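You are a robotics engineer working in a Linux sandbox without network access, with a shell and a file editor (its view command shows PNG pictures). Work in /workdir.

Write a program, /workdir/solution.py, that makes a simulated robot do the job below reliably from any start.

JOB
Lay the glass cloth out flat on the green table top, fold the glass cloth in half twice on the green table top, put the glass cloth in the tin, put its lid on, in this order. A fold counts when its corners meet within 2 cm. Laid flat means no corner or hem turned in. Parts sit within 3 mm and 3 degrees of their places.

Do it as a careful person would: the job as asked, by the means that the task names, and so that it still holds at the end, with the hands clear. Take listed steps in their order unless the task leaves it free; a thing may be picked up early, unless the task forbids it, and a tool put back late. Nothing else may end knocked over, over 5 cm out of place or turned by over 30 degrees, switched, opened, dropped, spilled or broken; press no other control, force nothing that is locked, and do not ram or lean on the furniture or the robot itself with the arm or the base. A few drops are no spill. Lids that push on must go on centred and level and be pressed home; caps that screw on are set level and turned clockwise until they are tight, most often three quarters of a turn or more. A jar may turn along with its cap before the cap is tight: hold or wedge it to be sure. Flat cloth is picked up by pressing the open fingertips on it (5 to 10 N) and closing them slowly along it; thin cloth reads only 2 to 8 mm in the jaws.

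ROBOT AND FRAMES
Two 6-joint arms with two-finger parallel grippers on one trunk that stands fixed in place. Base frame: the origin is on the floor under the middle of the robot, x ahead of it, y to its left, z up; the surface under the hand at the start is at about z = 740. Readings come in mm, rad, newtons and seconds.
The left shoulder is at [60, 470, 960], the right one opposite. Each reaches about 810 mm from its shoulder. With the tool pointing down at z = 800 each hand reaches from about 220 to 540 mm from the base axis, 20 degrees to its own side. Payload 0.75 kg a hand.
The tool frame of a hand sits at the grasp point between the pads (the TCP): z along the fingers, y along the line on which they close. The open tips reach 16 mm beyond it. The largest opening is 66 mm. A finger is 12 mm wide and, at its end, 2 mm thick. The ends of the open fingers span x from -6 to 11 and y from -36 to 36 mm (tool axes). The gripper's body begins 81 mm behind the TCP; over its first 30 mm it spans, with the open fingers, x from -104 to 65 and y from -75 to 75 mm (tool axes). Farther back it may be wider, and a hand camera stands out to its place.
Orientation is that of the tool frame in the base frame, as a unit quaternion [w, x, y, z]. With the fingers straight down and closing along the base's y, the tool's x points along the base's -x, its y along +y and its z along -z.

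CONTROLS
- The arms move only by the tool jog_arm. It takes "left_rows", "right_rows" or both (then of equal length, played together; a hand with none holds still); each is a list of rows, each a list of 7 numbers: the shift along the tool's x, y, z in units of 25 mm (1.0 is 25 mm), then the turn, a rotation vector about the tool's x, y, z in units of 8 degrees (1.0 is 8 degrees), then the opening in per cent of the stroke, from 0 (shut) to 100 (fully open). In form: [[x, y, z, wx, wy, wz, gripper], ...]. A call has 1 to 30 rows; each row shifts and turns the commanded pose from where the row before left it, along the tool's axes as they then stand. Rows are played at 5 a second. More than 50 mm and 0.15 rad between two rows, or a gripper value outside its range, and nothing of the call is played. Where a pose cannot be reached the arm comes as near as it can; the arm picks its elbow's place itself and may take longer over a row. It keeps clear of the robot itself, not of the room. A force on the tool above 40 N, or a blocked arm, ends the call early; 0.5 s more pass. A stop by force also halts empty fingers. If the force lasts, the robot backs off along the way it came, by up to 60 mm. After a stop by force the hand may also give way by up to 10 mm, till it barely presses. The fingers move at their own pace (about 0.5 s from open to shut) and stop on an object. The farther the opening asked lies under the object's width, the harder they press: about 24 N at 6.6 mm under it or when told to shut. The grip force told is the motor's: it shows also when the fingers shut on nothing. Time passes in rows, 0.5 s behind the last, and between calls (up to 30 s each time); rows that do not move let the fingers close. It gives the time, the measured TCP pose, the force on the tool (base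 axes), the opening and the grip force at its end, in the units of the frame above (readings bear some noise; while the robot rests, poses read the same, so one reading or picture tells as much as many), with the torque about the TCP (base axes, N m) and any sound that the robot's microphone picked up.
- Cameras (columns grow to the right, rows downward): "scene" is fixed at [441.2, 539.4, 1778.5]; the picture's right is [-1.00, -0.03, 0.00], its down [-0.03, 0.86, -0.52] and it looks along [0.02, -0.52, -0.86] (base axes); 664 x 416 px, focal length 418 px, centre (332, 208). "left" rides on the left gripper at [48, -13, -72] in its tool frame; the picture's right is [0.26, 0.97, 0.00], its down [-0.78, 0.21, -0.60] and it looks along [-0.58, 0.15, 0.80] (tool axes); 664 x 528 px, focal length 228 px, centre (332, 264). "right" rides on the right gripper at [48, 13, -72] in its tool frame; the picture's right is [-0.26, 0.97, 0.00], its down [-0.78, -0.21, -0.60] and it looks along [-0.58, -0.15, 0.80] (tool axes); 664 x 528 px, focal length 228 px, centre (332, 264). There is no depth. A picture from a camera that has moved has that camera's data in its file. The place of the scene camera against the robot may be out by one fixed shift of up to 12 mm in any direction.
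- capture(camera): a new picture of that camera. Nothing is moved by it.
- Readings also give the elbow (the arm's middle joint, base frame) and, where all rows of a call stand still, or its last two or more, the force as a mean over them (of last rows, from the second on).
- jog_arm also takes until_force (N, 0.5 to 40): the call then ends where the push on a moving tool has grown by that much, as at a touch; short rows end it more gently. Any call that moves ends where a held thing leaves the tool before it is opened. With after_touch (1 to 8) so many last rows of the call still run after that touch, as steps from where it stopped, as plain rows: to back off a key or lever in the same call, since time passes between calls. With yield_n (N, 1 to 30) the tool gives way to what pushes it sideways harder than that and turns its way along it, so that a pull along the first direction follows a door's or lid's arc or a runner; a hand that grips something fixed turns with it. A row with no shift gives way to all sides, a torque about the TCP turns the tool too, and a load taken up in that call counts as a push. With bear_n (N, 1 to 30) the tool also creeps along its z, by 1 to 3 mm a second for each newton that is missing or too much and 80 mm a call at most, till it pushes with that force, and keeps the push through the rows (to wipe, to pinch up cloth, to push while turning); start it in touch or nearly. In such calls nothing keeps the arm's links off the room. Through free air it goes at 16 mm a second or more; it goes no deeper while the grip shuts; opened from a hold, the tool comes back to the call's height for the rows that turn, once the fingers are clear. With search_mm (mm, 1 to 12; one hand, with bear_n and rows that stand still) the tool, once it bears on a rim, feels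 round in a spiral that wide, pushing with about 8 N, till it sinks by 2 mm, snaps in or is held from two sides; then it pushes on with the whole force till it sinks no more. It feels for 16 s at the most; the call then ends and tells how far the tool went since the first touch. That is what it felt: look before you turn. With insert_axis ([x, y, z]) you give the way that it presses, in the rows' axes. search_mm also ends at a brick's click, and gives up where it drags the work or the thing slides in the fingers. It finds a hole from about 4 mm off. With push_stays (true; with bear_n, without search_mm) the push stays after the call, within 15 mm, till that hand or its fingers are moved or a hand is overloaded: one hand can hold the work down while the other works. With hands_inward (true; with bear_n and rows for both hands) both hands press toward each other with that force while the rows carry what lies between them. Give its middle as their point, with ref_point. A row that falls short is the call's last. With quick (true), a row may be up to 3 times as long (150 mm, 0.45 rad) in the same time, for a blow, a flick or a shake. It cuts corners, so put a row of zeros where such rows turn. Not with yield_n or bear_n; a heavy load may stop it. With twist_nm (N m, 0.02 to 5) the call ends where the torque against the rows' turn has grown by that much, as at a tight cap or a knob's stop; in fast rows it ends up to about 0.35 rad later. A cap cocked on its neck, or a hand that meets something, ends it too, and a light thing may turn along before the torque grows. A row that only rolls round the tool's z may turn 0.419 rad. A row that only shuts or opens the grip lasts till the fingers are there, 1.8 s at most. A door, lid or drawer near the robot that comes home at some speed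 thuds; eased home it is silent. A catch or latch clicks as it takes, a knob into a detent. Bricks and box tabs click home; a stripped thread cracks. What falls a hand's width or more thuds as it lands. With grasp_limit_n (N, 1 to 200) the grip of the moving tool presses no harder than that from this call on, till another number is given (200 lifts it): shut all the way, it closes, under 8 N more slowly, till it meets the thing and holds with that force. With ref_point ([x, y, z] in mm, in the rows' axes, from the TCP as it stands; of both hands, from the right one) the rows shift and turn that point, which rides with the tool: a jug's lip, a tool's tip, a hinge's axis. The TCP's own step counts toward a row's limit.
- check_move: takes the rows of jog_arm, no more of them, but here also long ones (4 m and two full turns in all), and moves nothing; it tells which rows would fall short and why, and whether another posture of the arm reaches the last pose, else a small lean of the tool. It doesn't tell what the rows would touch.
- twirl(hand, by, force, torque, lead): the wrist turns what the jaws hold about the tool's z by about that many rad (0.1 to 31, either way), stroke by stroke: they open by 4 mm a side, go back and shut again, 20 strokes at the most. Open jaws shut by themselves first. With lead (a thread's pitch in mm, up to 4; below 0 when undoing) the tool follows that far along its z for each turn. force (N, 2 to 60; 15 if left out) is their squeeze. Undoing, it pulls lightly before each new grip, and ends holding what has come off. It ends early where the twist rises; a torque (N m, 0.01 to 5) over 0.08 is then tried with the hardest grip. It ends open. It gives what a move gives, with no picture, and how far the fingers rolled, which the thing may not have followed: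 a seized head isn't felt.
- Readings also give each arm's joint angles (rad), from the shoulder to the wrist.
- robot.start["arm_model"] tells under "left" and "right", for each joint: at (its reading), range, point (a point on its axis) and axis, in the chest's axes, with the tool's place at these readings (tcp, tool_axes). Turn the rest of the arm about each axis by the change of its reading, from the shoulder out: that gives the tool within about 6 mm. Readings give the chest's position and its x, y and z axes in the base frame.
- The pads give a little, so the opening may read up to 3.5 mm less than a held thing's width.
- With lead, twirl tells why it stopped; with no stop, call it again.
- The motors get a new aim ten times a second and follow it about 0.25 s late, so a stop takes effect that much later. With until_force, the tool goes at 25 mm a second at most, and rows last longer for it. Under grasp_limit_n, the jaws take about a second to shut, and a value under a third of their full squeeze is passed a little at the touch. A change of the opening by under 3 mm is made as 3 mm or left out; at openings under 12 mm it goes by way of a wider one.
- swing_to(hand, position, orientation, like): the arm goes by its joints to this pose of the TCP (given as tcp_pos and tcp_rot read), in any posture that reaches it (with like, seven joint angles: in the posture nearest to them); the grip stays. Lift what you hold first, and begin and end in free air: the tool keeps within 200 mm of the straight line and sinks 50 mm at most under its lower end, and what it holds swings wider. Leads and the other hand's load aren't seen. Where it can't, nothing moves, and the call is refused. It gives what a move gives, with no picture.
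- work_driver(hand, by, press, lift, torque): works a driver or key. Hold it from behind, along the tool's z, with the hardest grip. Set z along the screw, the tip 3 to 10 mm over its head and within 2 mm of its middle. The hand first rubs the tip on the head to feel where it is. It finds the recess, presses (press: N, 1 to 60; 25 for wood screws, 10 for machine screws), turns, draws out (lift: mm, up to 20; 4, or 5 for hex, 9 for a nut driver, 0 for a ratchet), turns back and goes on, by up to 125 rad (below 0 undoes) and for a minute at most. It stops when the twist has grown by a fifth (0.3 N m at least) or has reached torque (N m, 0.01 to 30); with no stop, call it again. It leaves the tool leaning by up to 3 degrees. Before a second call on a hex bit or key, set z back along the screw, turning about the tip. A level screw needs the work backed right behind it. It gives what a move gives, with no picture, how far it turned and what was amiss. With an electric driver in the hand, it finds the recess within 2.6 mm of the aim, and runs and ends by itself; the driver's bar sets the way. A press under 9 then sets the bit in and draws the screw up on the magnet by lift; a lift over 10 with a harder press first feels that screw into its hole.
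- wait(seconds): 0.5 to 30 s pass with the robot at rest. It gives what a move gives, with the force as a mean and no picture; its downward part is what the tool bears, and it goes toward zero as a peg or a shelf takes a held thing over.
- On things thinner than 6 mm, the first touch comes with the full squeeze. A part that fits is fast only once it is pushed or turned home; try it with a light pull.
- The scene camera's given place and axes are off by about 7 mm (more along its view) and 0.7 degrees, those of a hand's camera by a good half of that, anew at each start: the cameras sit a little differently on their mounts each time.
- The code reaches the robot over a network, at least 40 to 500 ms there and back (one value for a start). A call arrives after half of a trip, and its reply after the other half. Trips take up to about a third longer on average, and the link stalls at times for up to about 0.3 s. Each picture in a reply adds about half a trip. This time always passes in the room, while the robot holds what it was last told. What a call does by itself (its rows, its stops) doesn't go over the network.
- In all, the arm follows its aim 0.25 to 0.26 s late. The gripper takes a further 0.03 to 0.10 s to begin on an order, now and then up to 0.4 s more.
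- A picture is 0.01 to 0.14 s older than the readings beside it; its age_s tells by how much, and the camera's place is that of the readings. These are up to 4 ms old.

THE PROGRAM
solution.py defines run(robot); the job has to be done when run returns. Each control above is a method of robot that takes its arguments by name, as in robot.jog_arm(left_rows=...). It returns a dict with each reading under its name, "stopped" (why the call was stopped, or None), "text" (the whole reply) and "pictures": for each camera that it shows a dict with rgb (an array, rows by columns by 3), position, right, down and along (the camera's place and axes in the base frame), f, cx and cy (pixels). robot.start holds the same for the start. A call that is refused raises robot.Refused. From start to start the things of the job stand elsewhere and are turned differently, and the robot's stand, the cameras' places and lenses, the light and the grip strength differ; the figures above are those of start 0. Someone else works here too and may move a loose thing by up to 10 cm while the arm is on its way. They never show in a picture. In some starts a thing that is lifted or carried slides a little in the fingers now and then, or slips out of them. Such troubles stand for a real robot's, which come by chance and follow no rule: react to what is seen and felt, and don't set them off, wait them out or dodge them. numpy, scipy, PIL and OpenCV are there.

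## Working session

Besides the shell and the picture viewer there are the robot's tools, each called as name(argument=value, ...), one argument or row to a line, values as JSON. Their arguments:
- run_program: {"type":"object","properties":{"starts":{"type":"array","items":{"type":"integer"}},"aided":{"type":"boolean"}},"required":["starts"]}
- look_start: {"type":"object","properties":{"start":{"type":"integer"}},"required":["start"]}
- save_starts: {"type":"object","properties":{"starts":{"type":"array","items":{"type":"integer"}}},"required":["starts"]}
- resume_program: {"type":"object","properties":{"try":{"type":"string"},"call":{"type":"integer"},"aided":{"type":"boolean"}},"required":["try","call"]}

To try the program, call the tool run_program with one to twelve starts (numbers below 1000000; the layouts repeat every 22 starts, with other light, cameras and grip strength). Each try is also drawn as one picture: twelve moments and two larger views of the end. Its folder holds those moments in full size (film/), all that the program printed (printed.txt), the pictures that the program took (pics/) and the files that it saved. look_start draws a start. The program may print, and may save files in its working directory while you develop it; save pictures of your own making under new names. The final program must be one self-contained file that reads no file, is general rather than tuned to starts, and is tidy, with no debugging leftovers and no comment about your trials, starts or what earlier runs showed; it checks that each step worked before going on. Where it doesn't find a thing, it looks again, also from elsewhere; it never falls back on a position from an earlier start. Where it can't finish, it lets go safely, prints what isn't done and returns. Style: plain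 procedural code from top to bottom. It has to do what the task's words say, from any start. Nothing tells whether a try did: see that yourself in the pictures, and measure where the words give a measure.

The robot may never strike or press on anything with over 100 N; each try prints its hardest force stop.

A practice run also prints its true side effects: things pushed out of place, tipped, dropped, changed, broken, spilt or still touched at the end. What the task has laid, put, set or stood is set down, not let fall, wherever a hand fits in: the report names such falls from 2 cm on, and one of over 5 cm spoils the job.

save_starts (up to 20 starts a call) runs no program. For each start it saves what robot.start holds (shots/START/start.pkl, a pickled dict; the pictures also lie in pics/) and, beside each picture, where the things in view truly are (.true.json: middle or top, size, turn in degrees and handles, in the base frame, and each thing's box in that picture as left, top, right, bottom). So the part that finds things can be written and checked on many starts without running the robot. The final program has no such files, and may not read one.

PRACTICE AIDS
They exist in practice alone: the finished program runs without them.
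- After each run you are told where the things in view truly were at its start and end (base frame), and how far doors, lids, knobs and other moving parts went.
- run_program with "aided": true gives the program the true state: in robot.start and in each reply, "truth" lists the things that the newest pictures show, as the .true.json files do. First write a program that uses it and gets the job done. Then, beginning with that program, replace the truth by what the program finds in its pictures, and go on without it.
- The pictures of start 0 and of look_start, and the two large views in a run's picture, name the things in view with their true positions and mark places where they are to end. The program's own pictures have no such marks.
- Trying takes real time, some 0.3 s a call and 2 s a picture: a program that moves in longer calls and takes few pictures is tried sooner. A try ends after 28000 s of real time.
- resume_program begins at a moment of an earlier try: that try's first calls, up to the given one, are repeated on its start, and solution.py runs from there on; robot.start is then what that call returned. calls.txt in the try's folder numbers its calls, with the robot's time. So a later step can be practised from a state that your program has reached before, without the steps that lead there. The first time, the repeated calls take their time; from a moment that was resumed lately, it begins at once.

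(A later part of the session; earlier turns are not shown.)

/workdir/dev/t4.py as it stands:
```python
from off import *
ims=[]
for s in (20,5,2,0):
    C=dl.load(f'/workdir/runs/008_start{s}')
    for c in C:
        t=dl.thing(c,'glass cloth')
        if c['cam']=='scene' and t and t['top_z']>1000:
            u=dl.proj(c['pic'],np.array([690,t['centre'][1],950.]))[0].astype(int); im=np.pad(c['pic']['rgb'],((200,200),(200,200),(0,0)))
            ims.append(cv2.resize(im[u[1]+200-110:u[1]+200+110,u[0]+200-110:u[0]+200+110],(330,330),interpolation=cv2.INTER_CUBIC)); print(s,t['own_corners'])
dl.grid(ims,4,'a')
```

```bash
cd /workdir; cat dev/parts/p6* dev/parts/p7* dev/parts/p9* dev/dbg.py dev/x12.py; cat dev/lg.sh dev/ed.py
```

```text
# ---------------------------------------------------------------- folding

def overhang(hand, shots, outward):
    """How far the corner by a hand lies beyond its tips, toward that bearing and away from the other hand.

    The first picture is that hand's. Returns None if the corner is not in view.
    """
    tip = corrected(hand, shots[0]["tcp"], shots[0]["tool"])[0][:2]
    ways = np.array([direction(outward), direction(outward - SIDE[hand] * 90)])
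    view = table_view(shots, tip + [25, 15] @ ways, 110, 0.7)
    if view["outline"] is None or view["seen"].sum() < 15:
        return None
    edge = (view["outline"][view["seen"]] - tip) @ ways.T
    reach = np.percentile(edge[distance(edge, edge[np.argmax(edge.sum(axis=1))]) < 30], 92, axis=0)
    cells = np.clip((tip + (reach + [[6, -4], [-4, 6]]) @ ways - view["origin"]) / view["cell"], 0, len(view["known"]) - 1)
    draw("over" + hand[0], view, [tip, tip + reach @ ways])  #D
    return reach if view["known"][cells[:, 1].astype(int), cells[:, 0].astype(int)].all() else None


def misses(ends, held_by):
    """By how much each hand's end (x, y) is off if its corner is to meet the free one below."""
    shots = {hand: snap(hand) for hand in HANDS}
    found = {}
    for hand in HANDS:
        free = overhang(hand, [shots[hand], shots[OTHER[hand]]], 180)
        if free is not None:
            found[hand] = pose_of(hand)[0][:2] + (free - held_by[hand]) * [-1, SIDE[hand]] + [4, 0] - ends[hand]
    note("misses", found)  #D
    return {hand: found.get(hand, found.get(OTHER[hand], np.zeros(2))) for hand in HANDS}


def lay_double(span, near, y, held_by):
    """Drag half of the hanging cloth out and bring the held corners back onto the free ones.

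    If the free end comes to lie amiss, the cloth is lifted again and the hands allow for it.
    Returns whether it was held to the end.
    """
    inset = np.mean([held[0] for held in held_by.values()])
    drop, slide, slant = CLOTH - inset, 54.0, 0.0

    def abreast_at(x):
        return {hand: np.array([x, y + SIDE[hand] * span / 2]) for hand in HANDS}

    def stations(places, steps):
        return [{hand: at(places[hand] + [ahead, 0], TABLE + z + SIDE[hand] * slant / 2 * min(z / 170, 1))
                 for hand in HANDS} for ahead, z in steps]

    for attempt in range(3):
        if not carry(stations(abreast_at(near), [(30, drop + 65), (0, drop + 45)]), 220):
            return False
        if attempt == 0:
            slant = pose_of("right")[0][2] - pose_of("left")[0][2]
        ends = abreast_at(near + slide + inset)
        back, high = 210 - slide - inset, drop - 152
        carry(stations(abreast_at(near), [(7, drop + 28), (95, drop - 42), (210, high)]), 200)
        true_cloth("out", True)  #D
        if not carry(stations(ends, [(share * back, rise * high) for share, rise in
                                     ((0.92, 0.97), (0.62, 0.71), (0.3, 0.4))]), 140):
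            return False
        miss = misses(ends, held_by)
        along, aside = (miss["left"] + miss["right"]) / 2
        true_cloth("mid", True)  #D
        if abs(along) < 20 and abs(aside) < 16 or attempt == 2:
            break
        slide, slant = slide + 0.7 * along, slant - 0.9 * aside * span / drop
        note("AGAIN", slide, slant)  #D
        carry(stations(abreast_at(near), [(150, high + 60), (80, drop)]), 200)
    for steps in ([(14, 38)], [(0, 17)]):
        aside = (miss["left"][1] + miss["right"][1]) / 2
        ends = {hand: ends[hand] + [miss[hand][0], aside] for hand in HANDS}
        carry(stations(ends, steps), 100)
        miss = misses(ends, held_by)
    aside = np.mean([ends[hand][1] - pose_of(hand)[0][1] for hand in HANDS])
    home_in({hand: np.array([ends[hand][0], pose_of(hand)[0][1] + aside]) for hand in HANDS}, 2.5, 2)
    true_cloth("end", True)  #D
    return all(holds_cloth(hand) for hand in HANDS)


def fold(corners, layers, near, y):
    """Fold the cloth by its two near corners, so that they end up on the other two, a little beyond near."""
    spots = {"left": corner_spot(corners[0], layers, True, care=layers),
             "right": corner_spot(corners[1], layers, True)}
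    outward = bearing(corners[0]["place"] - corners[1]["place"]) + 90
    if not take(spots):
        return False
    held_by = {hand: overhang(hand, [state["pressed"][hand]], outward) for hand in HANDS}
    note("held", held_by)  #D
    for hand, spot in spots.items():
        if held_by[hand] is None:
            held_by[hand] = np.full(2, distance(pinch_place(spot), spot["place"]) / np.sqrt(2))
    true_cloth("taken", True); [snap(hand) for hand in HANDS]  #D
    span = corners[0]["side"] - 3 - held_by["left"][1] - held_by["right"][1] - 5 * (1 + layers)
    note("span", span, hands_apart())  #D
    middle = (pose_of("left")[0][:2] + pose_of("right")[0][:2]) / 2
    stations = []
    for share, z in ((0, 60), (0.1, 200), (0.3, 330), (0.65, 390)):
        centre = middle + share * ([near + 30, y] - middle) - (1 - share) * z / 4 * direction(outward)
        run = direction(90 + (1 - share) * wrapped(outward - 180))
        stations.append({hand: at(centre + SIDE[hand] * (span - 6) / 2 * run, TABLE + z) for hand in HANDS})
    if not (carry(stations, 180) and lay_double(span, near, y, held_by)):
        set_down()
        return False
    let_go(HANDS, TABLE + 3 * layers)
    true_cloth("free", True); [snap(hand) for hand in HANDS]  #D
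    return True


def twist(centre, angle, goal):
    """Press the open fingertips on the cloth's centre and slide it to goal, turning it by up to angle.

    Returns by how much the hand turned.
    """
    hand = "left" if centre[1] + goal[1] > 0 else "right"
    shares = np.linspace(0, 1, 5)
    places = [centre + share * (goal - centre) for share in shares]
    for turn in angle * np.array([1.0, 0.7, 0.4, 0.0]):
        headings = azimuth(hand, centre) + (shares - 0.5) * turn
        tilts = [least_tilt(hand, at(place, TABLE), heading, high=30, margin=8)
                 for place, heading in zip(places, headings)]
        if None not in tilts:
            break
    else:
        return 0.0
    park([OTHER[hand]])
    travel({hand: (at(centre, TABLE + 50), tool_axes(headings[0], max(tilts)), STROKE)}, height=865.0)
    move({hand: (at(centre, TABLE + 20), None, None)}, speed=100, rest=3)
    press({hand: centre})
    sunk = aim_of(hand)[0] - at(centre, 0)
    follow({hand: [(at(place, 0) + sunk, tool_axes(heading, max(tilts)), None)
                   for place, heading in zip(places[1:], headings[1:])]}, speed=60)
    snap(hand)  #D
    move({hand: (at(goal, TABLE + 80), None, None)}, speed=120)
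    return turn


def turn_cloth(view, angle, goal):
    """Turn the folded cloth by about angle from square with the table and bring it to goal. Returns its plan."""
    def lie_of(view, expected):
        return expected + wrapped(cv2.minAreaRect(view["outline"].astype(np.float32))[2] - expected, 90)

    lie = lie_of(view, 0.0)
    for _ in range(4):
        if abs(angle - lie) < 14 and distance(view["centre"], goal) < 30:
            break
        turned = twist(view["centre"], 1.2 * (angle - lie), goal)
        view = survey(goal)
        note("twisted", turned, lie_of(view, lie + 0.75 * turned) - lie, view["centre"] - goal)  #D
        lie = lie_of(view, lie + 0.75 * turned)
    return view


def is_folded(view, length, width):
    """Whether the cloth is a rectangle of that size, as it is only if its layers lie on each other."""
    corners = rectangle(view, 0)
    note("folded?", corners and [np.array([c[k] for c in corners]) for k in ("side", "missing", "bend")])  #D
    return bool(corners) and all(abs(corner["side"] - side - 5) < 16 and corner["missing"] < 22
                                 for corner, side in zip(corners, (length, width) * 2))


def fold_twice(view):
    """Fold the flat cloth, turn it and fold it again. Returns its plan, or None if a fold went wrong."""
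    middle = state["middle"]
    if not fold(rectangle(view, 0), 1, 295.0, middle):
        return None
    view = survey(np.array([430.0, middle]))
    draw("fold1", view); dump_state("fold1"); pairs("FOLD1")  #D
    if not is_folded(view, CLOTH, CLOTH / 2):
        return None
    view = turn_cloth(view, -90, np.array([455.0, middle]))
    draw("twist", view); dump_state("twist"); pairs("TWIST")  #D
    y = max(-30.0, beside_tin() + CLOTH / 4 + 42)
    corners = rectangle(view, 0)
    if not corners or not fold(corners, 2, 255.0, y):
        return None
    view = survey(np.array([395.0, y]))
    draw("fold2", view); dump_state("fold2"); pairs("FOLD2")  #D
    return view if is_folded(view, CLOTH / 2, CLOTH / 2) else None

# ---------------------------------------------------------------- into the tin

TIN_FLOOR = 744.0


def put_in_tin(view):
    """Pinch the folded cloth at the corner where all its layers join and drag it out along the tin's diagonal."""
    spot = corner_spot(rectangle(view, 0)[2], 4, facing=True)
    plan = plan_pinch({"right": spot})
    if not plan or plan[1] > 35:
        view = turn_cloth(view, -90, np.array([400.0, view["centre"][1]]))
        spot = corner_spot(rectangle(view, 0)[1], 4, facing=True)
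        pairs("TWIST2")  #D
    park(["left"])
    measure_tin(state["tin"])
    if not take({"right": spot}):
        return False
    tip, axes = aim_of("right")
    inward = spot["inward"]
    drop = CLOTH / np.sqrt(2) - distance(pinch_place(spot), spot["place"])
    high = TIN_RIM + drop + 50
    carry([{"right": at(tip[:2] + shift * direction(inward), z)}
           for shift, z in ((5, TABLE + 50), (60, TABLE + 150), (110, TABLE + drop), (120, high))], 110)
    pairs("PADHANG"); snap("right")  #D
    ways = state["tin"][2] + 45 + 90 * np.arange(4)
    grip = heading_of(axes) - inward - 180
    way = min(ways, key=lambda way: abs(wrapped(way + grip - azimuth("right", state["tin"])))
              + 0.3 * abs(wrapped(way - inward - 180)))
    end = state["tin"][:2] + (drop - CLOTH / np.sqrt(8) + 6) * direction(way)
    stations = dragging({"right": end}, -(drop + 5) * direction(way), drop, TIN_FLOOR + 3)
    move({"right": (at(stations[0]["right"], high), tool_axes(way + grip), None)}, speed=130, rest=3)
    pairs("OVERTIN"); snap("right")  #D
    held = carry(stations, 110)
    pairs("INTIN")  #D
    let_go(["right"], TIN_FLOOR + 6)
    return held


# ---------------------------------------------------------------- putting the lid on

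SEATED = 41.0


def seen_from(hand, kind, near):
    """The place of the tin or lid as the hand's camera alone has it."""
    found = find(snap(hand), kind, near)
    true_thing("tin" if kind == "tin" else "tin lid")  #D
    return near if not found else np.r_[found[0][:2], near[2] + wrapped(found[0][2] - near[2], 90)]


def put_lid_on():
    park(["right"])
    meeting = np.array([345.0, max(0.0, beside_tin() + LID_HALF + 22), 0.0])
    lid = shift_lid("left", state["lid"], [meeting])
    park(["left"])
    lid[2], tin = wrapped(lid[2], 90), np.r_[state["tin"][:2], wrapped(state["tin"][2], 90)]
    heading = azimuth("right", lid)
    axes = tool_axes(heading + tin[2] - lid[2], least_tilt("right", at(lid, KNOB_TOP), heading, margin=12))
    travel({"right": (at(tin, TIN_RIM + 75), axes, STROKE)}, height=900.0)
    note("tin high", seen_from("right", "tin", tin))  #D
    move({"right": (at(tin, TIN_RIM + 16), axes, STROKE)}, speed=100)
    tin = seen_from("right", "tin", tin)
    move({"right": (at(tin, TIN_RIM + 75), axes, STROKE)})
    lid = take_knob("right", lid)
    lid = seen_from("right", "lid", lid)
    tip, axes = pose_of("right")
    turn = about_z(wrapped(tin[2] - lid[2], 90))
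    tip, axes = at(tin, 0) + turn @ (tip - at(lid, 0)), turn @ axes
    note("lid", lid, "tin", tin, "tip", tip)  #D
    follow({"right": [(aim_of("right")[0] + 95 * UP, None, None), (tip + 90 * UP, axes, None),
                      (tip + (SEATED + 30) * UP, None, None)]}, speed=150)
    home_in({"right": tip + (SEATED + 22) * UP}, tolerance=1.0, tries=4)
    note("yaw off", heading_of(pose_of("right")[1]) - heading_of(axes), pose_of("right")[0] - tip)  #D
    snap("right"); true_thing("tin lid"); true_thing("tin")  #D
    move({"right": (aim_of("right")[0] - 24 * UP, None, None)}, speed=25, rest=3)
    note("sunk", pose_of("right")[0] - tip); snap("right"); true_thing("tin lid"); true_thing("tin")  #D
    move({"right": (None, None, None)}, rest=2, bear_n=15, search_mm=6)
    note(state["readings"]["text"].split("time")[0][:400])  #D
    note("searched", pose_of("right")[0] - tip); snap("right"); true_thing("tin lid"); true_thing("tin")  #D
    lose_aim(["right"])
    set_grip(["right"], STROKE)
    move({"right": (tip + (SEATED + 90) * UP, None, None)})
    snap("right"); true_thing("tin lid"); true_thing("tin")  #D
    travel({"right": viewpoint("right", at(tin, TIN_RIM), 380)})
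    snap("right"); snap("scene")  #D

# ---------------------------------------------------------------- the job

def begin(robot):
    start = robot.start
    state.clear()
    state.update({"robot": robot, "readings": start, "sightings": [], "table colour": {}, "adrift": set(),
                  "pressed": {},
                  "offsets": {camera: np.zeros(6) for camera in ("scene",) + HANDS},
                  "mount": {hand: np.zeros(3) for hand in HANDS},
                  "mounts seen": {hand: [] for hand in HANDS}})
    state["shoulder"] = {hand: np.add(start["chest position"], start["arm_model"][hand]["point"][1])
                         for hand in HANDS}
    state["aim"] = {hand: read_pose(hand) for hand in HANDS}
    state["opening"] = {hand: 100.0 for hand in HANDS}
    for hand in HANDS:
        prepare(hand, start["pictures"][hand])


# ---- debugging only
import pickle as _pk, time as _tm, os as _os
_D={'caps':[],'t0':_tm.time(),'truth':{},'log':None}
def _fmt(x):
    if isinstance(x,np.ndarray): return '['+' '.join(_fmt(v) for v in x)+']'
    if isinstance(x,(float,np.floating)): return '%.1f'%x if abs(x)>=3 else '%.2f'%x
    if isinstance(x,(list,tuple)): return '('+' '.join(_fmt(v) for v in x)+')'
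    if isinstance(x,dict): return ' '.join('%s=%s'%(k,_fmt(v)) for k,v in x.items())
    return str(x)
def note(*a):
    if _D['log'] is None: _D['log']=open(_os.environ.get('DLOG','log.txt'),'a')
    _D['log'].write('%5.1f '%state.get('readings',{}).get('time',0)+' '.join(_fmt(x) for x in a)+'\n'); _D['log'].flush()
def posture(R):
    h,r,t=Rotation.from_matrix(R@np.diag([-1.,1,-1])).as_euler('ZXY',degrees=True); return 'hd %.0f tl %.0f ro %.0f'%(h,-t,r)
def trace(hands):
    r=state['readings']; _D['calls']=_D.get('calls',0)+1
    for h in hands:
        p,R=pose_of(h); a=aim_of(h)[0]
        note('  .',h[0],p,'lag',p-a,posture(R),'F',np.array(r[h+'_force']),'g',r[h+'_grip_width'],'w%.0f'%(_tm.time()-_D['t0']))
def record(camera,reply):
    for t in reply.get('truth') or []:
        if 'centre' in t: _D['truth'][t['name']]=t
    _D['caps'].append(dict(cam=camera,truth=reply.get('truth'),read={k:v for k,v in state['readings'].items() if k not in('pictures','text','truth','arm_model')},pic={k:v for k,v in reply['pictures'][camera].items() if k!='rgb'},
       cal=dict(offsets={k:v.copy() for k,v in state['offsets'].items()},mount=dict(state['mount']),tin=state.get('tin'),top=state.get('top'))))
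    _pk.dump(_D['caps'],open('caps.pkl','wb'))
def true_cloth(tag,fresh=False):
    if fresh: record('scene',state['robot'].capture(camera='scene'))
    c=_D['truth'].get('glass cloth')
    if c: note('TRUE',tag,'open',c['lies_open'],'top',c['top_z'],np.array(c['own_corners']).astype(int).tolist())
    return c and np.array(c['own_corners'])
def true_thing(name):
    t=_D['truth'].get(name)
    if t: note('TRUE',name,t['centre'],t['yaw'],'tilt',t['tilt'])
def draw(tag,view,marks=(),lines=()):
    im=view['rgb'].copy(); im[~view['known']]//=2
    def px(p): return tuple(int(round(v)) for v in ((np.array(p[:2])-view['origin'])/view['cell']))
    if view.get('outline') is not None:
        for p in view['outline']: 
            u=px(p)
            if 0<=u[1]<im.shape[0] and 0<=u[0]<im.shape[1]: im[u[1],u[0]]=(255,255,0)
    for m in marks: cv2.circle(im,px(m),3,(255,0,255),1)
    for a,b in lines: cv2.line(im,px(a),px(b),(0,0,255),1)
    c=_D['truth'].get('glass cloth')
    im=cv2.resize(im,(330,330),interpolation=cv2.INTER_AREA if im.shape[0]>330 else cv2.INTER_LINEAR); k=330/view['rgb'].shape[0]
    im=np.ascontiguousarray(im.transpose(1,0,2)[::-1,::-1])
    if c:
        for i,p in enumerate(c['own_corners']):
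            u=px(p); u=(int(330-u[1]*k),int(330-u[0]*k)); cv2.drawMarker(im,u,(0,0,0),cv2.MARKER_CROSS,7); cv2.putText(im,str(i),(u[0]+3,u[1]-3),0,.4,(0,0,0))
    _D['n']=_D.get('n',0)+1
    cv2.imwrite('%s%03d_%s.png'%(_os.environ.get('DPRE','d'),_D['n'],tag),im[...,::-1])
def dump_state(tag):
    d={k:v for k,v in state.items() if k not in('robot','sightings','readings','pressed')}
    d['sightings']=[dict(s,views=[({k:v for k,v in sh.items() if k not in('rgb','smooth','green','blue','white')},e) for sh,e in s['views']]) for s in state['sightings']]
    _pk.dump(d,open('state_%s.pkl'%tag,'wb')); note('STATE',tag)
def start_no():
    return int(_os.getcwd().split('start')[-1].split('_')[0])
def resume(robot,path):
    state.clear(); state.update(_pk.load(open(path,'rb'))); state.update(robot=robot,readings=robot.start,adrift=set(HANDS),pressed={})
    if not state.get('sightings'): state['sightings']=[]; globals()['calibrate']=lambda:None
    state['aim']={h:read_pose(h) for h in HANDS}
    state['opening']={h:(0. if grip_width(h)<14 else min(100.,grip_width(h)/.65)) for h in HANDS}
def variant(name):
    for k in range(999):
        try: _os.makedirs('/workdir/cnt/%s_%d'%(name,k)); note('VARIANT',k); return k
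        except FileExistsError: pass
def closeup(tag,hand,place,half=70):
    draw(tag,table_view([snap(hand)],np.array(place[:2],float),half,0.5))
def pairs(tag):
    c=true_cloth(tag,True); d=sorted(round(float(np.linalg.norm(c[i]-c[j]))) for i in range(4) for j in range(i))
    note('PAIRS',tag,d[:2] if d[2]>100 and d[1]<100 else d)

FLAT_TRIES=8
def run(robot):
    resume(robot,'/workdir/runs/013_start9/state_flat.pkl')
    view=table_view([snap(c) for c in HANDS+('scene',)],np.array([425.,-80]),330,1.5)
    globals()['is_folded']=(lambda f: lambda *a: f(*a) or True)(is_folded)
    view=fold_twice(view)
    put_in_tin(view); pairs('TIN'); snap('right')
    travel({"right": viewpoint("right", at(state['tin'], TIN_RIM), 380)}); snap('right'); dump_state('tin')
    put_lid_on()
#!/bin/bash
# lg.sh run starts... : compact log
r=$1; shift
for s in "$@"; do echo "== $s"; grep -E "${G:-ROUND|EMPTY|SLIP|LOST|UNFIN|FOLD|pull|TRUE (hang|fold)|corner .*\(\)$}" runs/${r}_start$s/log.txt | cut -c1-${W:-130}; done
class E:
    def __init__(s,name): s.p='/workdir/dev/'+(name if '/' in name or '.' in name else 'parts/%s.py'%name); s.s=open(s.p).read()
    def __enter__(s): return s
    def __exit__(s,t,*a):
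        if t is None: open(s.p,'w').write(s.s)
    def rep(s,a,b):
        assert s.s.count(a)==1,(s.s.count(a),a); s.s=s.s.replace(a,b)
    def block(s,start,end,new):
        i=s.s.index(start); j=s.s.index(end,i) if end else len(s.s); s.s=s.s[:i]+new+s.s[j:]
```

```bash
cd /workdir; ls runs | tail -30; ls runs/028_start9 | head -80; cat /tmp/srch.py; cat /tmp/t4.py; cat dev/fake.py
```

```text
012_start5
012_start7
012_start9
013_start0
013_start1
013_start13
013_start16
013_start18
013_start2
013_start20
013_start3
013_start4
013_start5
013_start7
013_start9
014_start9
015_start9
016_start9
017_start9
018_start5
019_start9
020_start9
021_start9
022_start9
023_start9
024_start9
025_start9
026_start9
027_start9
028_start9
calls.txt
caps.pkl
d001_hoverl.png
d002_hoverr.png
d003_overl.png
d004_overr.png
d005_overl.png
d006_overr.png
d007_overl.png
d008_overr.png
d009_overl.png
d010_overr.png
d011_fold1.png
d012_twist.png
d013_hoverl.png
d014_hoverr.png
d015_overl.png
d016_overr.png
d017_overl.png
d018_overr.png
d019_overl.png
d020_overr.png
d021_overl.png
d022_overr.png
d023_overl.png
d024_overr.png
d025_overl.png
d026_overr.png
d027_fold2.png
d028_hoverr.png
film
film.png
log.txt
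pics
printed.txt
solution.py
state_fold1.pkl
state_fold2.pkl
state_tin.pkl
state_twist.pkl
import sys,os,time; sys.path.insert(0,'/workdir/dev')
import fake, sol as S, numpy as np
from fake import *
D=S.direction
def clear(pts,lid):
    pts=np.vstack([np.linspace(a,b,12) for a,b in zip(pts,np.roll(pts,1,0))])
    return min(S.square_distance(pts,S.state['tin']).min()-S.TIN_HALF,S.square_distance(pts,lid).min()-S.LID_HALF)
def slay(o,a,span,start):
    u,h=D(a),D(a+90)
    st=[{k:S.at(o+x*u+S.SIDE[k]*span/2*h,740+z) for k in S.HANDS} for x,z in((0,375),(95,285),(210,175),(70,17))]
    p,c=S.plan_carry(st,start)
    return c,p
for y0 in (-135,-35,65,165):
    f=setup(y0); lid=np.array([590.,y0+370,0]); m=S.state['middle']; res=[]
    for a in (-55,-45,-35,35,45,55):
        u,h=D(a),D(a+90); s=1 if a<0 else -1
        for y1 in range(-140,141,20):
            P1=np.array([262.,y1]); P2=P1+178*u; F=P1+s*175*h
            if clear(np.array([P1,P2,P2+s*350*h,P1+s*350*h]),lid)<15: continue
            start={k:(np.array([330,m+S.SIDE[k]*150,1130.]),S.tool_axes(-45*S.SIDE[k])) for k in S.HANDS}
            c1,p=slay(F-52*u,a,300,start)
            if not np.isfinite(c1): continue
            cp=dict(place=P1,inward=S.bearing(u+s*h)); cs=dict(place=P2,inward=S.bearing(-u+s*h))
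            sp={'left' if s>0 else 'right':S.corner_spot(cp,2,True,2),'right' if s>0 else 'left':S.corner_spot(cs,1,True)}
            pl=S.plan_pinch(sp)
            if pl: res.append((c1/4+pl[1],a,y1,c1,pl[1],' | '.join(S.posture(pl[0][k]) for k in S.HANDS),max(abs(np.degrees(np.arccos(-w[1][2,2]))) for k in p for w in p[k])))
    print('==',y0)
    for sg in(-1,1):
        for r in sorted(r for r in res if r[1]*sg>0)[:4]: print('%.0f ang %d y1 %d slay %.0f pinch %.0f %s maxtilt %.0f'%r)
import sys,os,time; sys.path.insert(0,'/workdir/dev')
import fake, sol as S, numpy as np
from fake import *
op,ol,oc=S.pinch,S.let_go,S.carry
def pin(spots,axes):
    op(spots,axes); f.report('pinch')
def lg(h,*a):
    f.report('end'); ol(h,*a)
def ca(st,sp):
    c=S.plan_carry(st)[1]; r=oc(st,sp)
    if c>150 or f.bad or f.mingap<15: f.report('c %.0f'%c)
    return r
S.pinch,S.let_go,S.carry=pin,lg,ca; S.measure_tin=lambda *a:None; S.pairs=S.draw=S.dump_state=lambda *a:None
S.overhang=lambda h,s,o:np.array([20.,20]) if len(s)==1 else None
S.find=lambda s,k,n=None:(n,); S.true_thing=lambda *a:None
for y0,m in ((-35,0),(-135,-88),(165,138)):
    f=setup(y0); S.state['pressed']={}; t=time.time(); print('==',y0)
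    S.state['lid']=np.array([590.,y0+370,0]); y=max(-30.0, S.beside_tin()+128)
    V=iter([rect(345,522,m-175,m+175),rect(280,630,m-88,m+88),rect(305,483,y-88,y+88),rect(312,490,y-88,y+88)])
    S.survey=lambda c:next(V)
    v=S.fold_twice(rect(258,608,m-175,m+175))
    S.put_in_tin(v); f.held=24.; S.put_lid_on(); f.report('lid'); f.held=2.5
    for cs in ((corner(258,m+173,-45),corner(258,m-173,45)),(corner(604,m+173,-135),corner(604,m-173,135))):
        hem={h:S.corner_spot(c) for h,c in zip(S.HANDS,cs)}
        if S.take(hem): S.lay_out(300,cs[0]['place'][0]<300,False)
        else: print('no')
    print(time.time()-t)
import sys; sys.path.insert(0,'/workdir/dev')
from off import *
from scipy.spatial.transform import Rotation as Rot
class Fake:
    Refused=RuntimeError
    def __init__(s,verbose=True):
        s.pose={h:(P.parking(h)[0]-P.parking(h)[1]@P.TIP,P.parking(h)[1]) for h in P.HANDS}; s.g={h:66. for h in P.HANDS}; s.t=0; s.mingap=999; s.bad=0; s.held=2.5
    def read(s):
        r={'time':s.t,'stopped':None,'text':''}
        for h,(p,R) in s.pose.items():
            x,y,z,w=Rot.from_matrix(R).as_quat(); tip=p+R@P.TIP
            r.update({h+'_tcp_pos':list(p),h+'_tcp_rot':[w,x,y,z],h+'_grip_width':s.g[h],h+'_joint angles':[0]*7,h+'_force':[0,0,max(0,742-tip[2])*1.5]})
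        return r
    def jog_arm(s,**k):
        n=max(len(v) for a,v in k.items() if a.endswith('_rows')); assert n<=30
        for i in range(n):
            for h in P.HANDS:
                if h+'_rows' in k:
                    r=np.array(k[h+'_rows'][i]); p,R=s.pose[h]
                    assert np.linalg.norm(r[:3])<=2 and np.linalg.norm(r[3:6])*8<=8.59
                    s.pose[h]=(p+R@r[:3]*25,R@Rot.from_rotvec(np.radians(r[3:6]*8)).as_matrix()); s.g[h]=max(s.held,r[6]*.66)
                    p,R=s.pose[h]
                    if not P.within_reach(h,p+R@P.TIP,R,-8) or not P.clear_of_things(p+R@P.TIP+[3,0,8],R): s.bad+=1; s.where=(h,p+R@P.TIP,P.within_reach(h,p+R@P.TIP,R,-8))
            s.mingap=min(s.mingap,P.gap_between(*[P.arm_balls(h,p+R@P.TIP,R) for h,(p,R) in s.pose.items()]))
        s.t+=n*.2+.7
        return s.read()
    def swing_to(s,**k): return s.read()
    def report(s,tag):
        print('%-8s t %.0f gap %.0f bad %d'%(tag,s.t,s.mingap,s.bad),s.where if s.bad else '',' | '.join(show(*P.aim_of(h)) for h in P.HANDS)); s.mingap=999; s.bad=0
def show(p,R): return '(%.0f %.0f %.0f) '%tuple(p)+P.posture(R)
CONF={-35:0,65:33,-135:-88,-85:-42,165:138}
def setup(y0):
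    reset(); f=Fake(); S=P.state
    S.update(robot=f,readings=f.read(),tin=np.array([410.,y0-345,0]),middle=CONF[y0],lid=np.array([450,min(y0+378,CONF[y0]+377),0.]),top=np.array([[220.,y0-490],[920,y0+490]]))
    S['aim']={h:P.read_pose(h) for h in P.HANDS}; S['opening']={h:100. for h in P.HANDS}
    P.PRESS_PICS=False; P.held_closeups=lambda *a:None; P.snap=lambda *a:None; P.edge_below=lambda h,c:c; P.true_cloth=lambda *a:None; P.corner_below=lambda h,c:c
    return f
def corner(x,y,inw,i=0): return dict(place=np.array([x,y],float),inward=inw,angles=np.array([95,92,90.]),index=i)
def rect(x0,x1,y0,y1):
    o=np.vstack([np.linspace(a,b,int(np.linalg.norm(np.subtract(a,b))),endpoint=False) for a,b in(((x0,y0),(x1,y0)),((x1,y0),(x1,y1)),((x1,y1),(x0,y1)),((x0,y1),(x0,y0)))])
    return dict(outline=o,seen=np.ones(len(o),bool),centre=o.mean(0),area=(x1-x0)*(y1-y0))
```

```bash
cd /workdir; grep -v '^ *[0-9.]* *\. ' runs/027_start9/log.txt | cut -c1-220 | head -90; cat dev/cp.py dev/m.py
```

```text
228.4 corner left [242.4 86.5] place=[247.4 91.5] inward=-43.1 index=296 angles=[97.5 93.6 93.3]
228.4 corner right [246.9 -255.5] place=[251.2 -256.8] inward=46.0 index=397 angles=[113.2 103.4 95.4]
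233.5 landing left=[-0.32 3.3 3.6] right=[-3.2 -1.56 5.3]
235.4 pressed left=([2.68 0.34 3.2] 16.4) right=([-2.96 -0.39 2.50] 20.6)
239.6 LOST stopped in row 8 (right hand): the held thing left the tool; the commanded pose is now the measured one ((left [270.8 68.4 757.5] [269.3 72.7 748.4]) (right [274.4 -229.4 759.1] [274.9 -232.5 753.2])) (left jo
247.1 TRUE taken open 0.89 top 771.0 ((245 85 747) (261 -238 771) (592 -259 746) (581 96 750))
252.5 TRUE hang open 0.10 top 1147.0 ((344 81 1113) (343 -239 1147) (361 -258 814) (385 86 822))
256.7 TRUE out open 0.52 top 927.0 ((512 83 899) (519 -238 927) (376 -257 744) (382 94 743))
259.8 TRUE mid open 0.48 top 824.0 ((403 82 814) (409 -240 821) (377 -257 744) (383 94 743))
259.8 free left=[43.9 31.4] right=[50.3 27.4] held left=[19.8 18.8] right=[19.6 19.0] ends left=[400.4 75.6] right=[394.2 -243.2]
264.3 TRUE end open 0.48 top 772.0 ((381 84 761) (378 -238 772) (377 -257 744) (383 94 743))
264.3 short left=[-0.10 11.9] right=[-42.4 -33.0]
267.6 TRUE down open 0.48 top 760.0 ((381 84 743) (379 -237 760) (380 -256 741) (383 95 741))
270.6 TRUE opened open 0.48 top 758.0 ((380 84 743) (380 -244 752) (380 -256 741) (384 95 741))
273.9 TRUE free open 0.48 top 760.0 ((376 88 742) (374 -248 753) (378 -258 741) (383 97 741))
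273.9 TRUE fold1 open 0.48 top 760.0 ((376 88 742) (374 -248 753) (378 -258 741) (383 97 741))
280.6 TRUE survey open 0.48 top 760.0 ((376 88 742) (374 -248 753) (378 -258 741) (383 97 741))
280.6 STATE fold1
292.6 pressed right=([2.17 1.37 3.2] 17.3)
298.6 TRUE twist open 0.48 top 759.0 ((252 -102 743) (558 -231 753) (572 -233 742) (249 -92 741))
301.9 TRUE survey open 0.48 top 759.0 ((252 -102 743) (558 -231 753) (572 -233 742) (249 -92 741))
301.9 STATE twist
307.6 corner left [312.8 50.2] place=[317.1 54.1] inward=-71.1 index=341 angles=[94.5 90.1 90.0]
307.6 corner right [248.4 -103.4] place=[251.1 -107.5] inward=36.7 index=387 angles=[126.6 112.7 100.0]
312.7 landing left=[3.7 -3.2 6.2] right=[-0.52 -1.88 5.4]
314.6 pressed left=([6.3 -3.3 6.1] 11.3) right=([0.74 4.3 3.5] 16.9)
327.4 TRUE taken open 0.45 top 768.0 ((256 -92 754) (555 -225 752) (568 -226 743) (252 -95 745))
333.0 TRUE hang open 0.08 top 1139.0 ((289 -146 1129) (306 -217 843) (284 -219 841) (286 -148 1118))
337.1 TRUE out open 0.25 top 929.0 ((461 -151 919) (378 -219 741) (360 -214 746) (458 -152 908))
340.1 TRUE mid open 0.24 top 822.0 ((350 -155 811) (378 -219 741) (361 -215 746) (346 -157 800))
340.1 free left=[27.2 -15.4] right=[16.7 75.0] held left=[31.1 19.9] right=[33.0 26.2] ends left=[374.6 -61.9] right=[387.4 -194.0]
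343.9 TRUE end open 0.23 top 777.0 ((367 -199 767) (378 -219 741) (361 -215 747) (364 -200 754))
343.9 short left=[2.22 7.6] right=[-0.17 9.0]
347.2 TRUE down open 0.23 top 771.0 ((367 -198 756) (379 -219 741) (361 -215 743) (364 -201 744))
355.8 TRUE opened open 0.23 top 773.0 ((366 -195 759) (370 -204 741) (352 -199 746) (356 -185 746))
359.1 TRUE free open 0.23 top 775.0 ((364 -201 754) (361 -200 741) (344 -194 744) (353 -190 745))
359.1 TRUE fold2 open 0.23 top 775.0 ((364 -201 754) (361 -200 741) (344 -194 744) (353 -190 745))
364.0 TRUE survey open 0.23 top 775.0 ((364 -201 754) (361 -200 741) (344 -194 744) (353 -190 745))
364.0 STATE fold2
371.7 find right tin (0.25 [405.5 -482.9 0.43]) 121
371.7 TRUE tin (410.0 -480.0 765.0) -90.0 tilt 0
375.5 corner right [342.4 -193.4] place=[341.9 -195.8] inward=36.5 index=439 angles=[95.3 110.8 96.6]
380.0 landing right=[-2.88 -1.71 5.3]
381.9 pressed right=([-0.91 0.77 3.8] 17.4)
387.3 LOST stopped in row 10 (right hand): the held thing left the tool; the commanded pose is now the measured one ((right [373.5 -154.4 760.8] [373.7 -161.9 750.4])) (right joints allow a turn about the tool's z of: [2
396.6 TRUE pad lifted open 0.22 top 812.0 ((352 -189 795) (357 -205 741) (339 -176 783) (352 -183 789))
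401.0 TRUE pad hang open 0.10 top 1073.0 ((389 -154 1056) (386 -204 779) (374 -140 1045) (388 -148 1050))
405.6 TRUE over tin open 0.10 top 1068.0 ((482 -410 1051) (444 -367 791) (467 -396 1040) (481 -404 1045))
411.9 TRUE in tin held open 0.25 top 806.0 ((333 -564 771) (468 -459 745) (320 -561 754) (331 -557 764))
413.8 TRUE down open 0.25 top 806.0 ((332 -564 764) (467 -460 745) (317 -556 751) (331 -558 758))
417.8 TRUE opened open 0.26 top 806.0 ((343 -579 759) (467 -460 745) (328 -575 750) (345 -575 758))
420.6 TRUE tin open 0.26 top 806.0 ((342 -579 760) (467 -460 745) (327 -574 752) (344 -574 759))
425.1 STATE tin
# cp.py out cols scale run:start:time+cam[:...]  first picture of that camera at or after the time
import sys; sys.path.insert(0,'/workdir/dev')
import dl,cv2,numpy as np
ims=[]; sc=float(sys.argv[3])
for a in sys.argv[4:]:
    run,s,*ts=a.split(':'); caps=dl.load('/workdir/runs/%s_start%s'%(run,s))
    for t in ts:
        h={'l':'left','r':'right','s':'scene'}[t[-1]]
        c=[c for c in caps if c['cam']==h and c['read']['time']>=float(t[:-1])-.06][0]; im=c['pic']['rgb']
        im=cv2.resize(im[30:300,200:540],(664,528),interpolation=cv2.INTER_CUBIC) if h=='scene' else im
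        im=cv2.resize(im,None,fx=sc,fy=sc,interpolation=cv2.INTER_AREA)
        cv2.putText(im,'%s %.0f%s'%(s,c['read']['time'],h[0]),(2,12),0,.45,(255,255,0),1); ims.append(im)
dl.grid(ims,int(sys.argv[2]),sys.argv[1])
import sys,cv2,numpy as np,glob
# montage: out cols scale files...
out,cols,sc=sys.argv[1],int(sys.argv[2]),float(sys.argv[3])
ims=[]
for f in sys.argv[4:]:
    crop=None
    if '@' in f: f,c=f.split('@'); crop=[int(x) for x in c.split(',')]
    im=cv2.imread(f)
    if crop: im=im[crop[1]:crop[3],crop[0]:crop[2]]
    im=cv2.resize(im,None,fx=sc,fy=sc,interpolation=cv2.INTER_AREA if sc<1 else cv2.INTER_CUBIC)
    cv2.putText(im,f.split('/')[-1][:-4],(3,12),0,.42,(0,255,255),1)
    ims.append(im)
H=max(i.shape[0] for i in ims);W=max(i.shape[1] for i in ims)
rows=(len(ims)+cols-1)//cols
M=np.zeros((rows*H,cols*W,3),np.uint8)
for k,im in enumerate(ims): M[k//cols*H:k//cols*H+im.shape[0],k%cols*W:k%cols*W+im.shape[1]]=im
cv2.imwrite('/workdir/view/'+out+'.png',M)
```

```bash
cd /workdir; python3 dev/m.py a 6 0.8 runs/027_start9/d0*fold*.png runs/027_start9/d0*twist.png runs/028_start9/d0*fold*.png runs/028_start9/d0*twist.png; ls runs/027_start9/ | grep png; python3 /tmp/srch.py
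```

```text
d001_hoverl.png
d002_hoverr.png
d003_overl.png
d004_overr.png
d005_overl.png
d006_overr.png
d007_overl.png
d008_overr.png
d009_fold1.png
d010_twist.png
d011_hoverl.png
d012_hoverr.png
d013_overl.png
d014_overr.png
d015_overl.png
d016_overr.png
d017_overl.png
d018_overr.png
d019_fold2.png
d020_hoverr.png
film.png
== -135
136 ang -55 y1 -100 slay 143 pinch 101 hd -10 tl 32 ro 0 | hd 70 tl -4 ro 0 maxtilt 57
158 ang -55 y1 -120 slay 148 pinch 121 hd -20 tl 32 ro 0 | hd 70 tl -4 ro 0 maxtilt 67
74 ang 35 y1 40 slay 52 pinch 61 hd -100 tl 36 ro 0 | hd -10 tl -4 ro 0 maxtilt 18
75 ang 35 y1 20 slay 56 pinch 61 hd -100 tl 36 ro 0 | hd -10 tl -4 ro 0 maxtilt 21
75 ang 35 y1 0 slay 59 pinch 61 hd -100 tl 36 ro 0 | hd -10 tl -4 ro 0 maxtilt 25
77 ang 35 y1 -20 slay 65 pinch 61 hd -100 tl 36 ro 0 | hd -10 tl -4 ro 0 maxtilt 28
== -35
93 ang -55 y1 -20 slay 118 pinch 63 hd -5 tl -4 ro 0 | hd 80 tl 32 ro 0 maxtilt 41
93 ang -55 y1 0 slay 119 pinch 63 hd -5 tl -4 ro 0 | hd 80 tl 32 ro 0 maxtilt 38
107 ang -45 y1 -60 slay 87 pinch 86 hd -0 tl 16 ro 0 | hd 60 tl -4 ro 0 maxtilt 36
108 ang -55 y1 -40 slay 123 pinch 77 hd -0 tl -4 ro 0 | hd 80 tl 24 ro 0 maxtilt 44
74 ang 35 y1 40 slay 52 pinch 61 hd -100 tl 36 ro 0 | hd -10 tl -4 ro 0 maxtilt 18
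81 ang 45 y1 20 slay 82 pinch 61 hd -90 tl 36 ro 0 | hd -0 tl -4 ro 0 maxtilt 28
82 ang 45 y1 0 slay 85 pinch 61 hd -90 tl 36 ro 0 | hd -0 tl -4 ro 0 maxtilt 25
82 ang 45 y1 40 slay 85 pinch 61 hd -90 tl 36 ro 0 | hd -0 tl -4 ro 0 maxtilt 32
== 65
94 ang -55 y1 80 slay 132 pinch 61 hd -10 tl -4 ro 0 | hd 80 tl 36 ro 0 maxtilt 42
96 ang -55 y1 100 slay 143 pinch 61 hd -10 tl -4 ro 0 | hd 80 tl 36 ro 0 maxtilt 48
99 ang -35 y1 -40 slay 52 pinch 86 hd 10 tl 16 ro 0 | hd 70 tl -4 ro 0 maxtilt 18
99 ang -45 y1 40 slay 88 pinch 77 hd 10 tl -4 ro 0 | hd 90 tl 24 ro 0 maxtilt 33
99 ang 55 y1 40 slay 123 pinch 68 hd -80 tl 28 ro -0 | hd 0 tl -4 ro 0 maxtilt 44
118 ang 55 y1 60 slay 131 pinch 86 hd -50 tl -4 ro 0 | hd 10 tl 16 ro 0 maxtilt 48
120 ang 55 y1 80 slay 135 pinch 87 hd -50 tl -0 ro 0 | hd 10 tl 20 ro 0 maxtilt 54
136 ang 55 y1 100 slay 143 pinch 101 hd -70 tl -4 ro 0 | hd 10 tl 32 ro -0 maxtilt 57
== 165
106 ang -35 y1 60 slay 78 pinch 86 hd 10 tl 16 ro 0 | hd 65 tl -0 ro 0 maxtilt 36
112 ang -45 y1 80 slay 103 pinch 87 hd -0 tl 20 ro 0 | hd 60 tl -0 ro 0 maxtilt 41
112 ang -45 y1 140 slay 142 pinch 77 hd 10 tl -4 ro 0 | hd 90 tl 24 ro 0 maxtilt 57
113 ang -35 y1 80 slay 89 pinch 91 hd 10 tl 12 ro 0 | hd 55 tl 4 ro 0 maxtilt 41
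```

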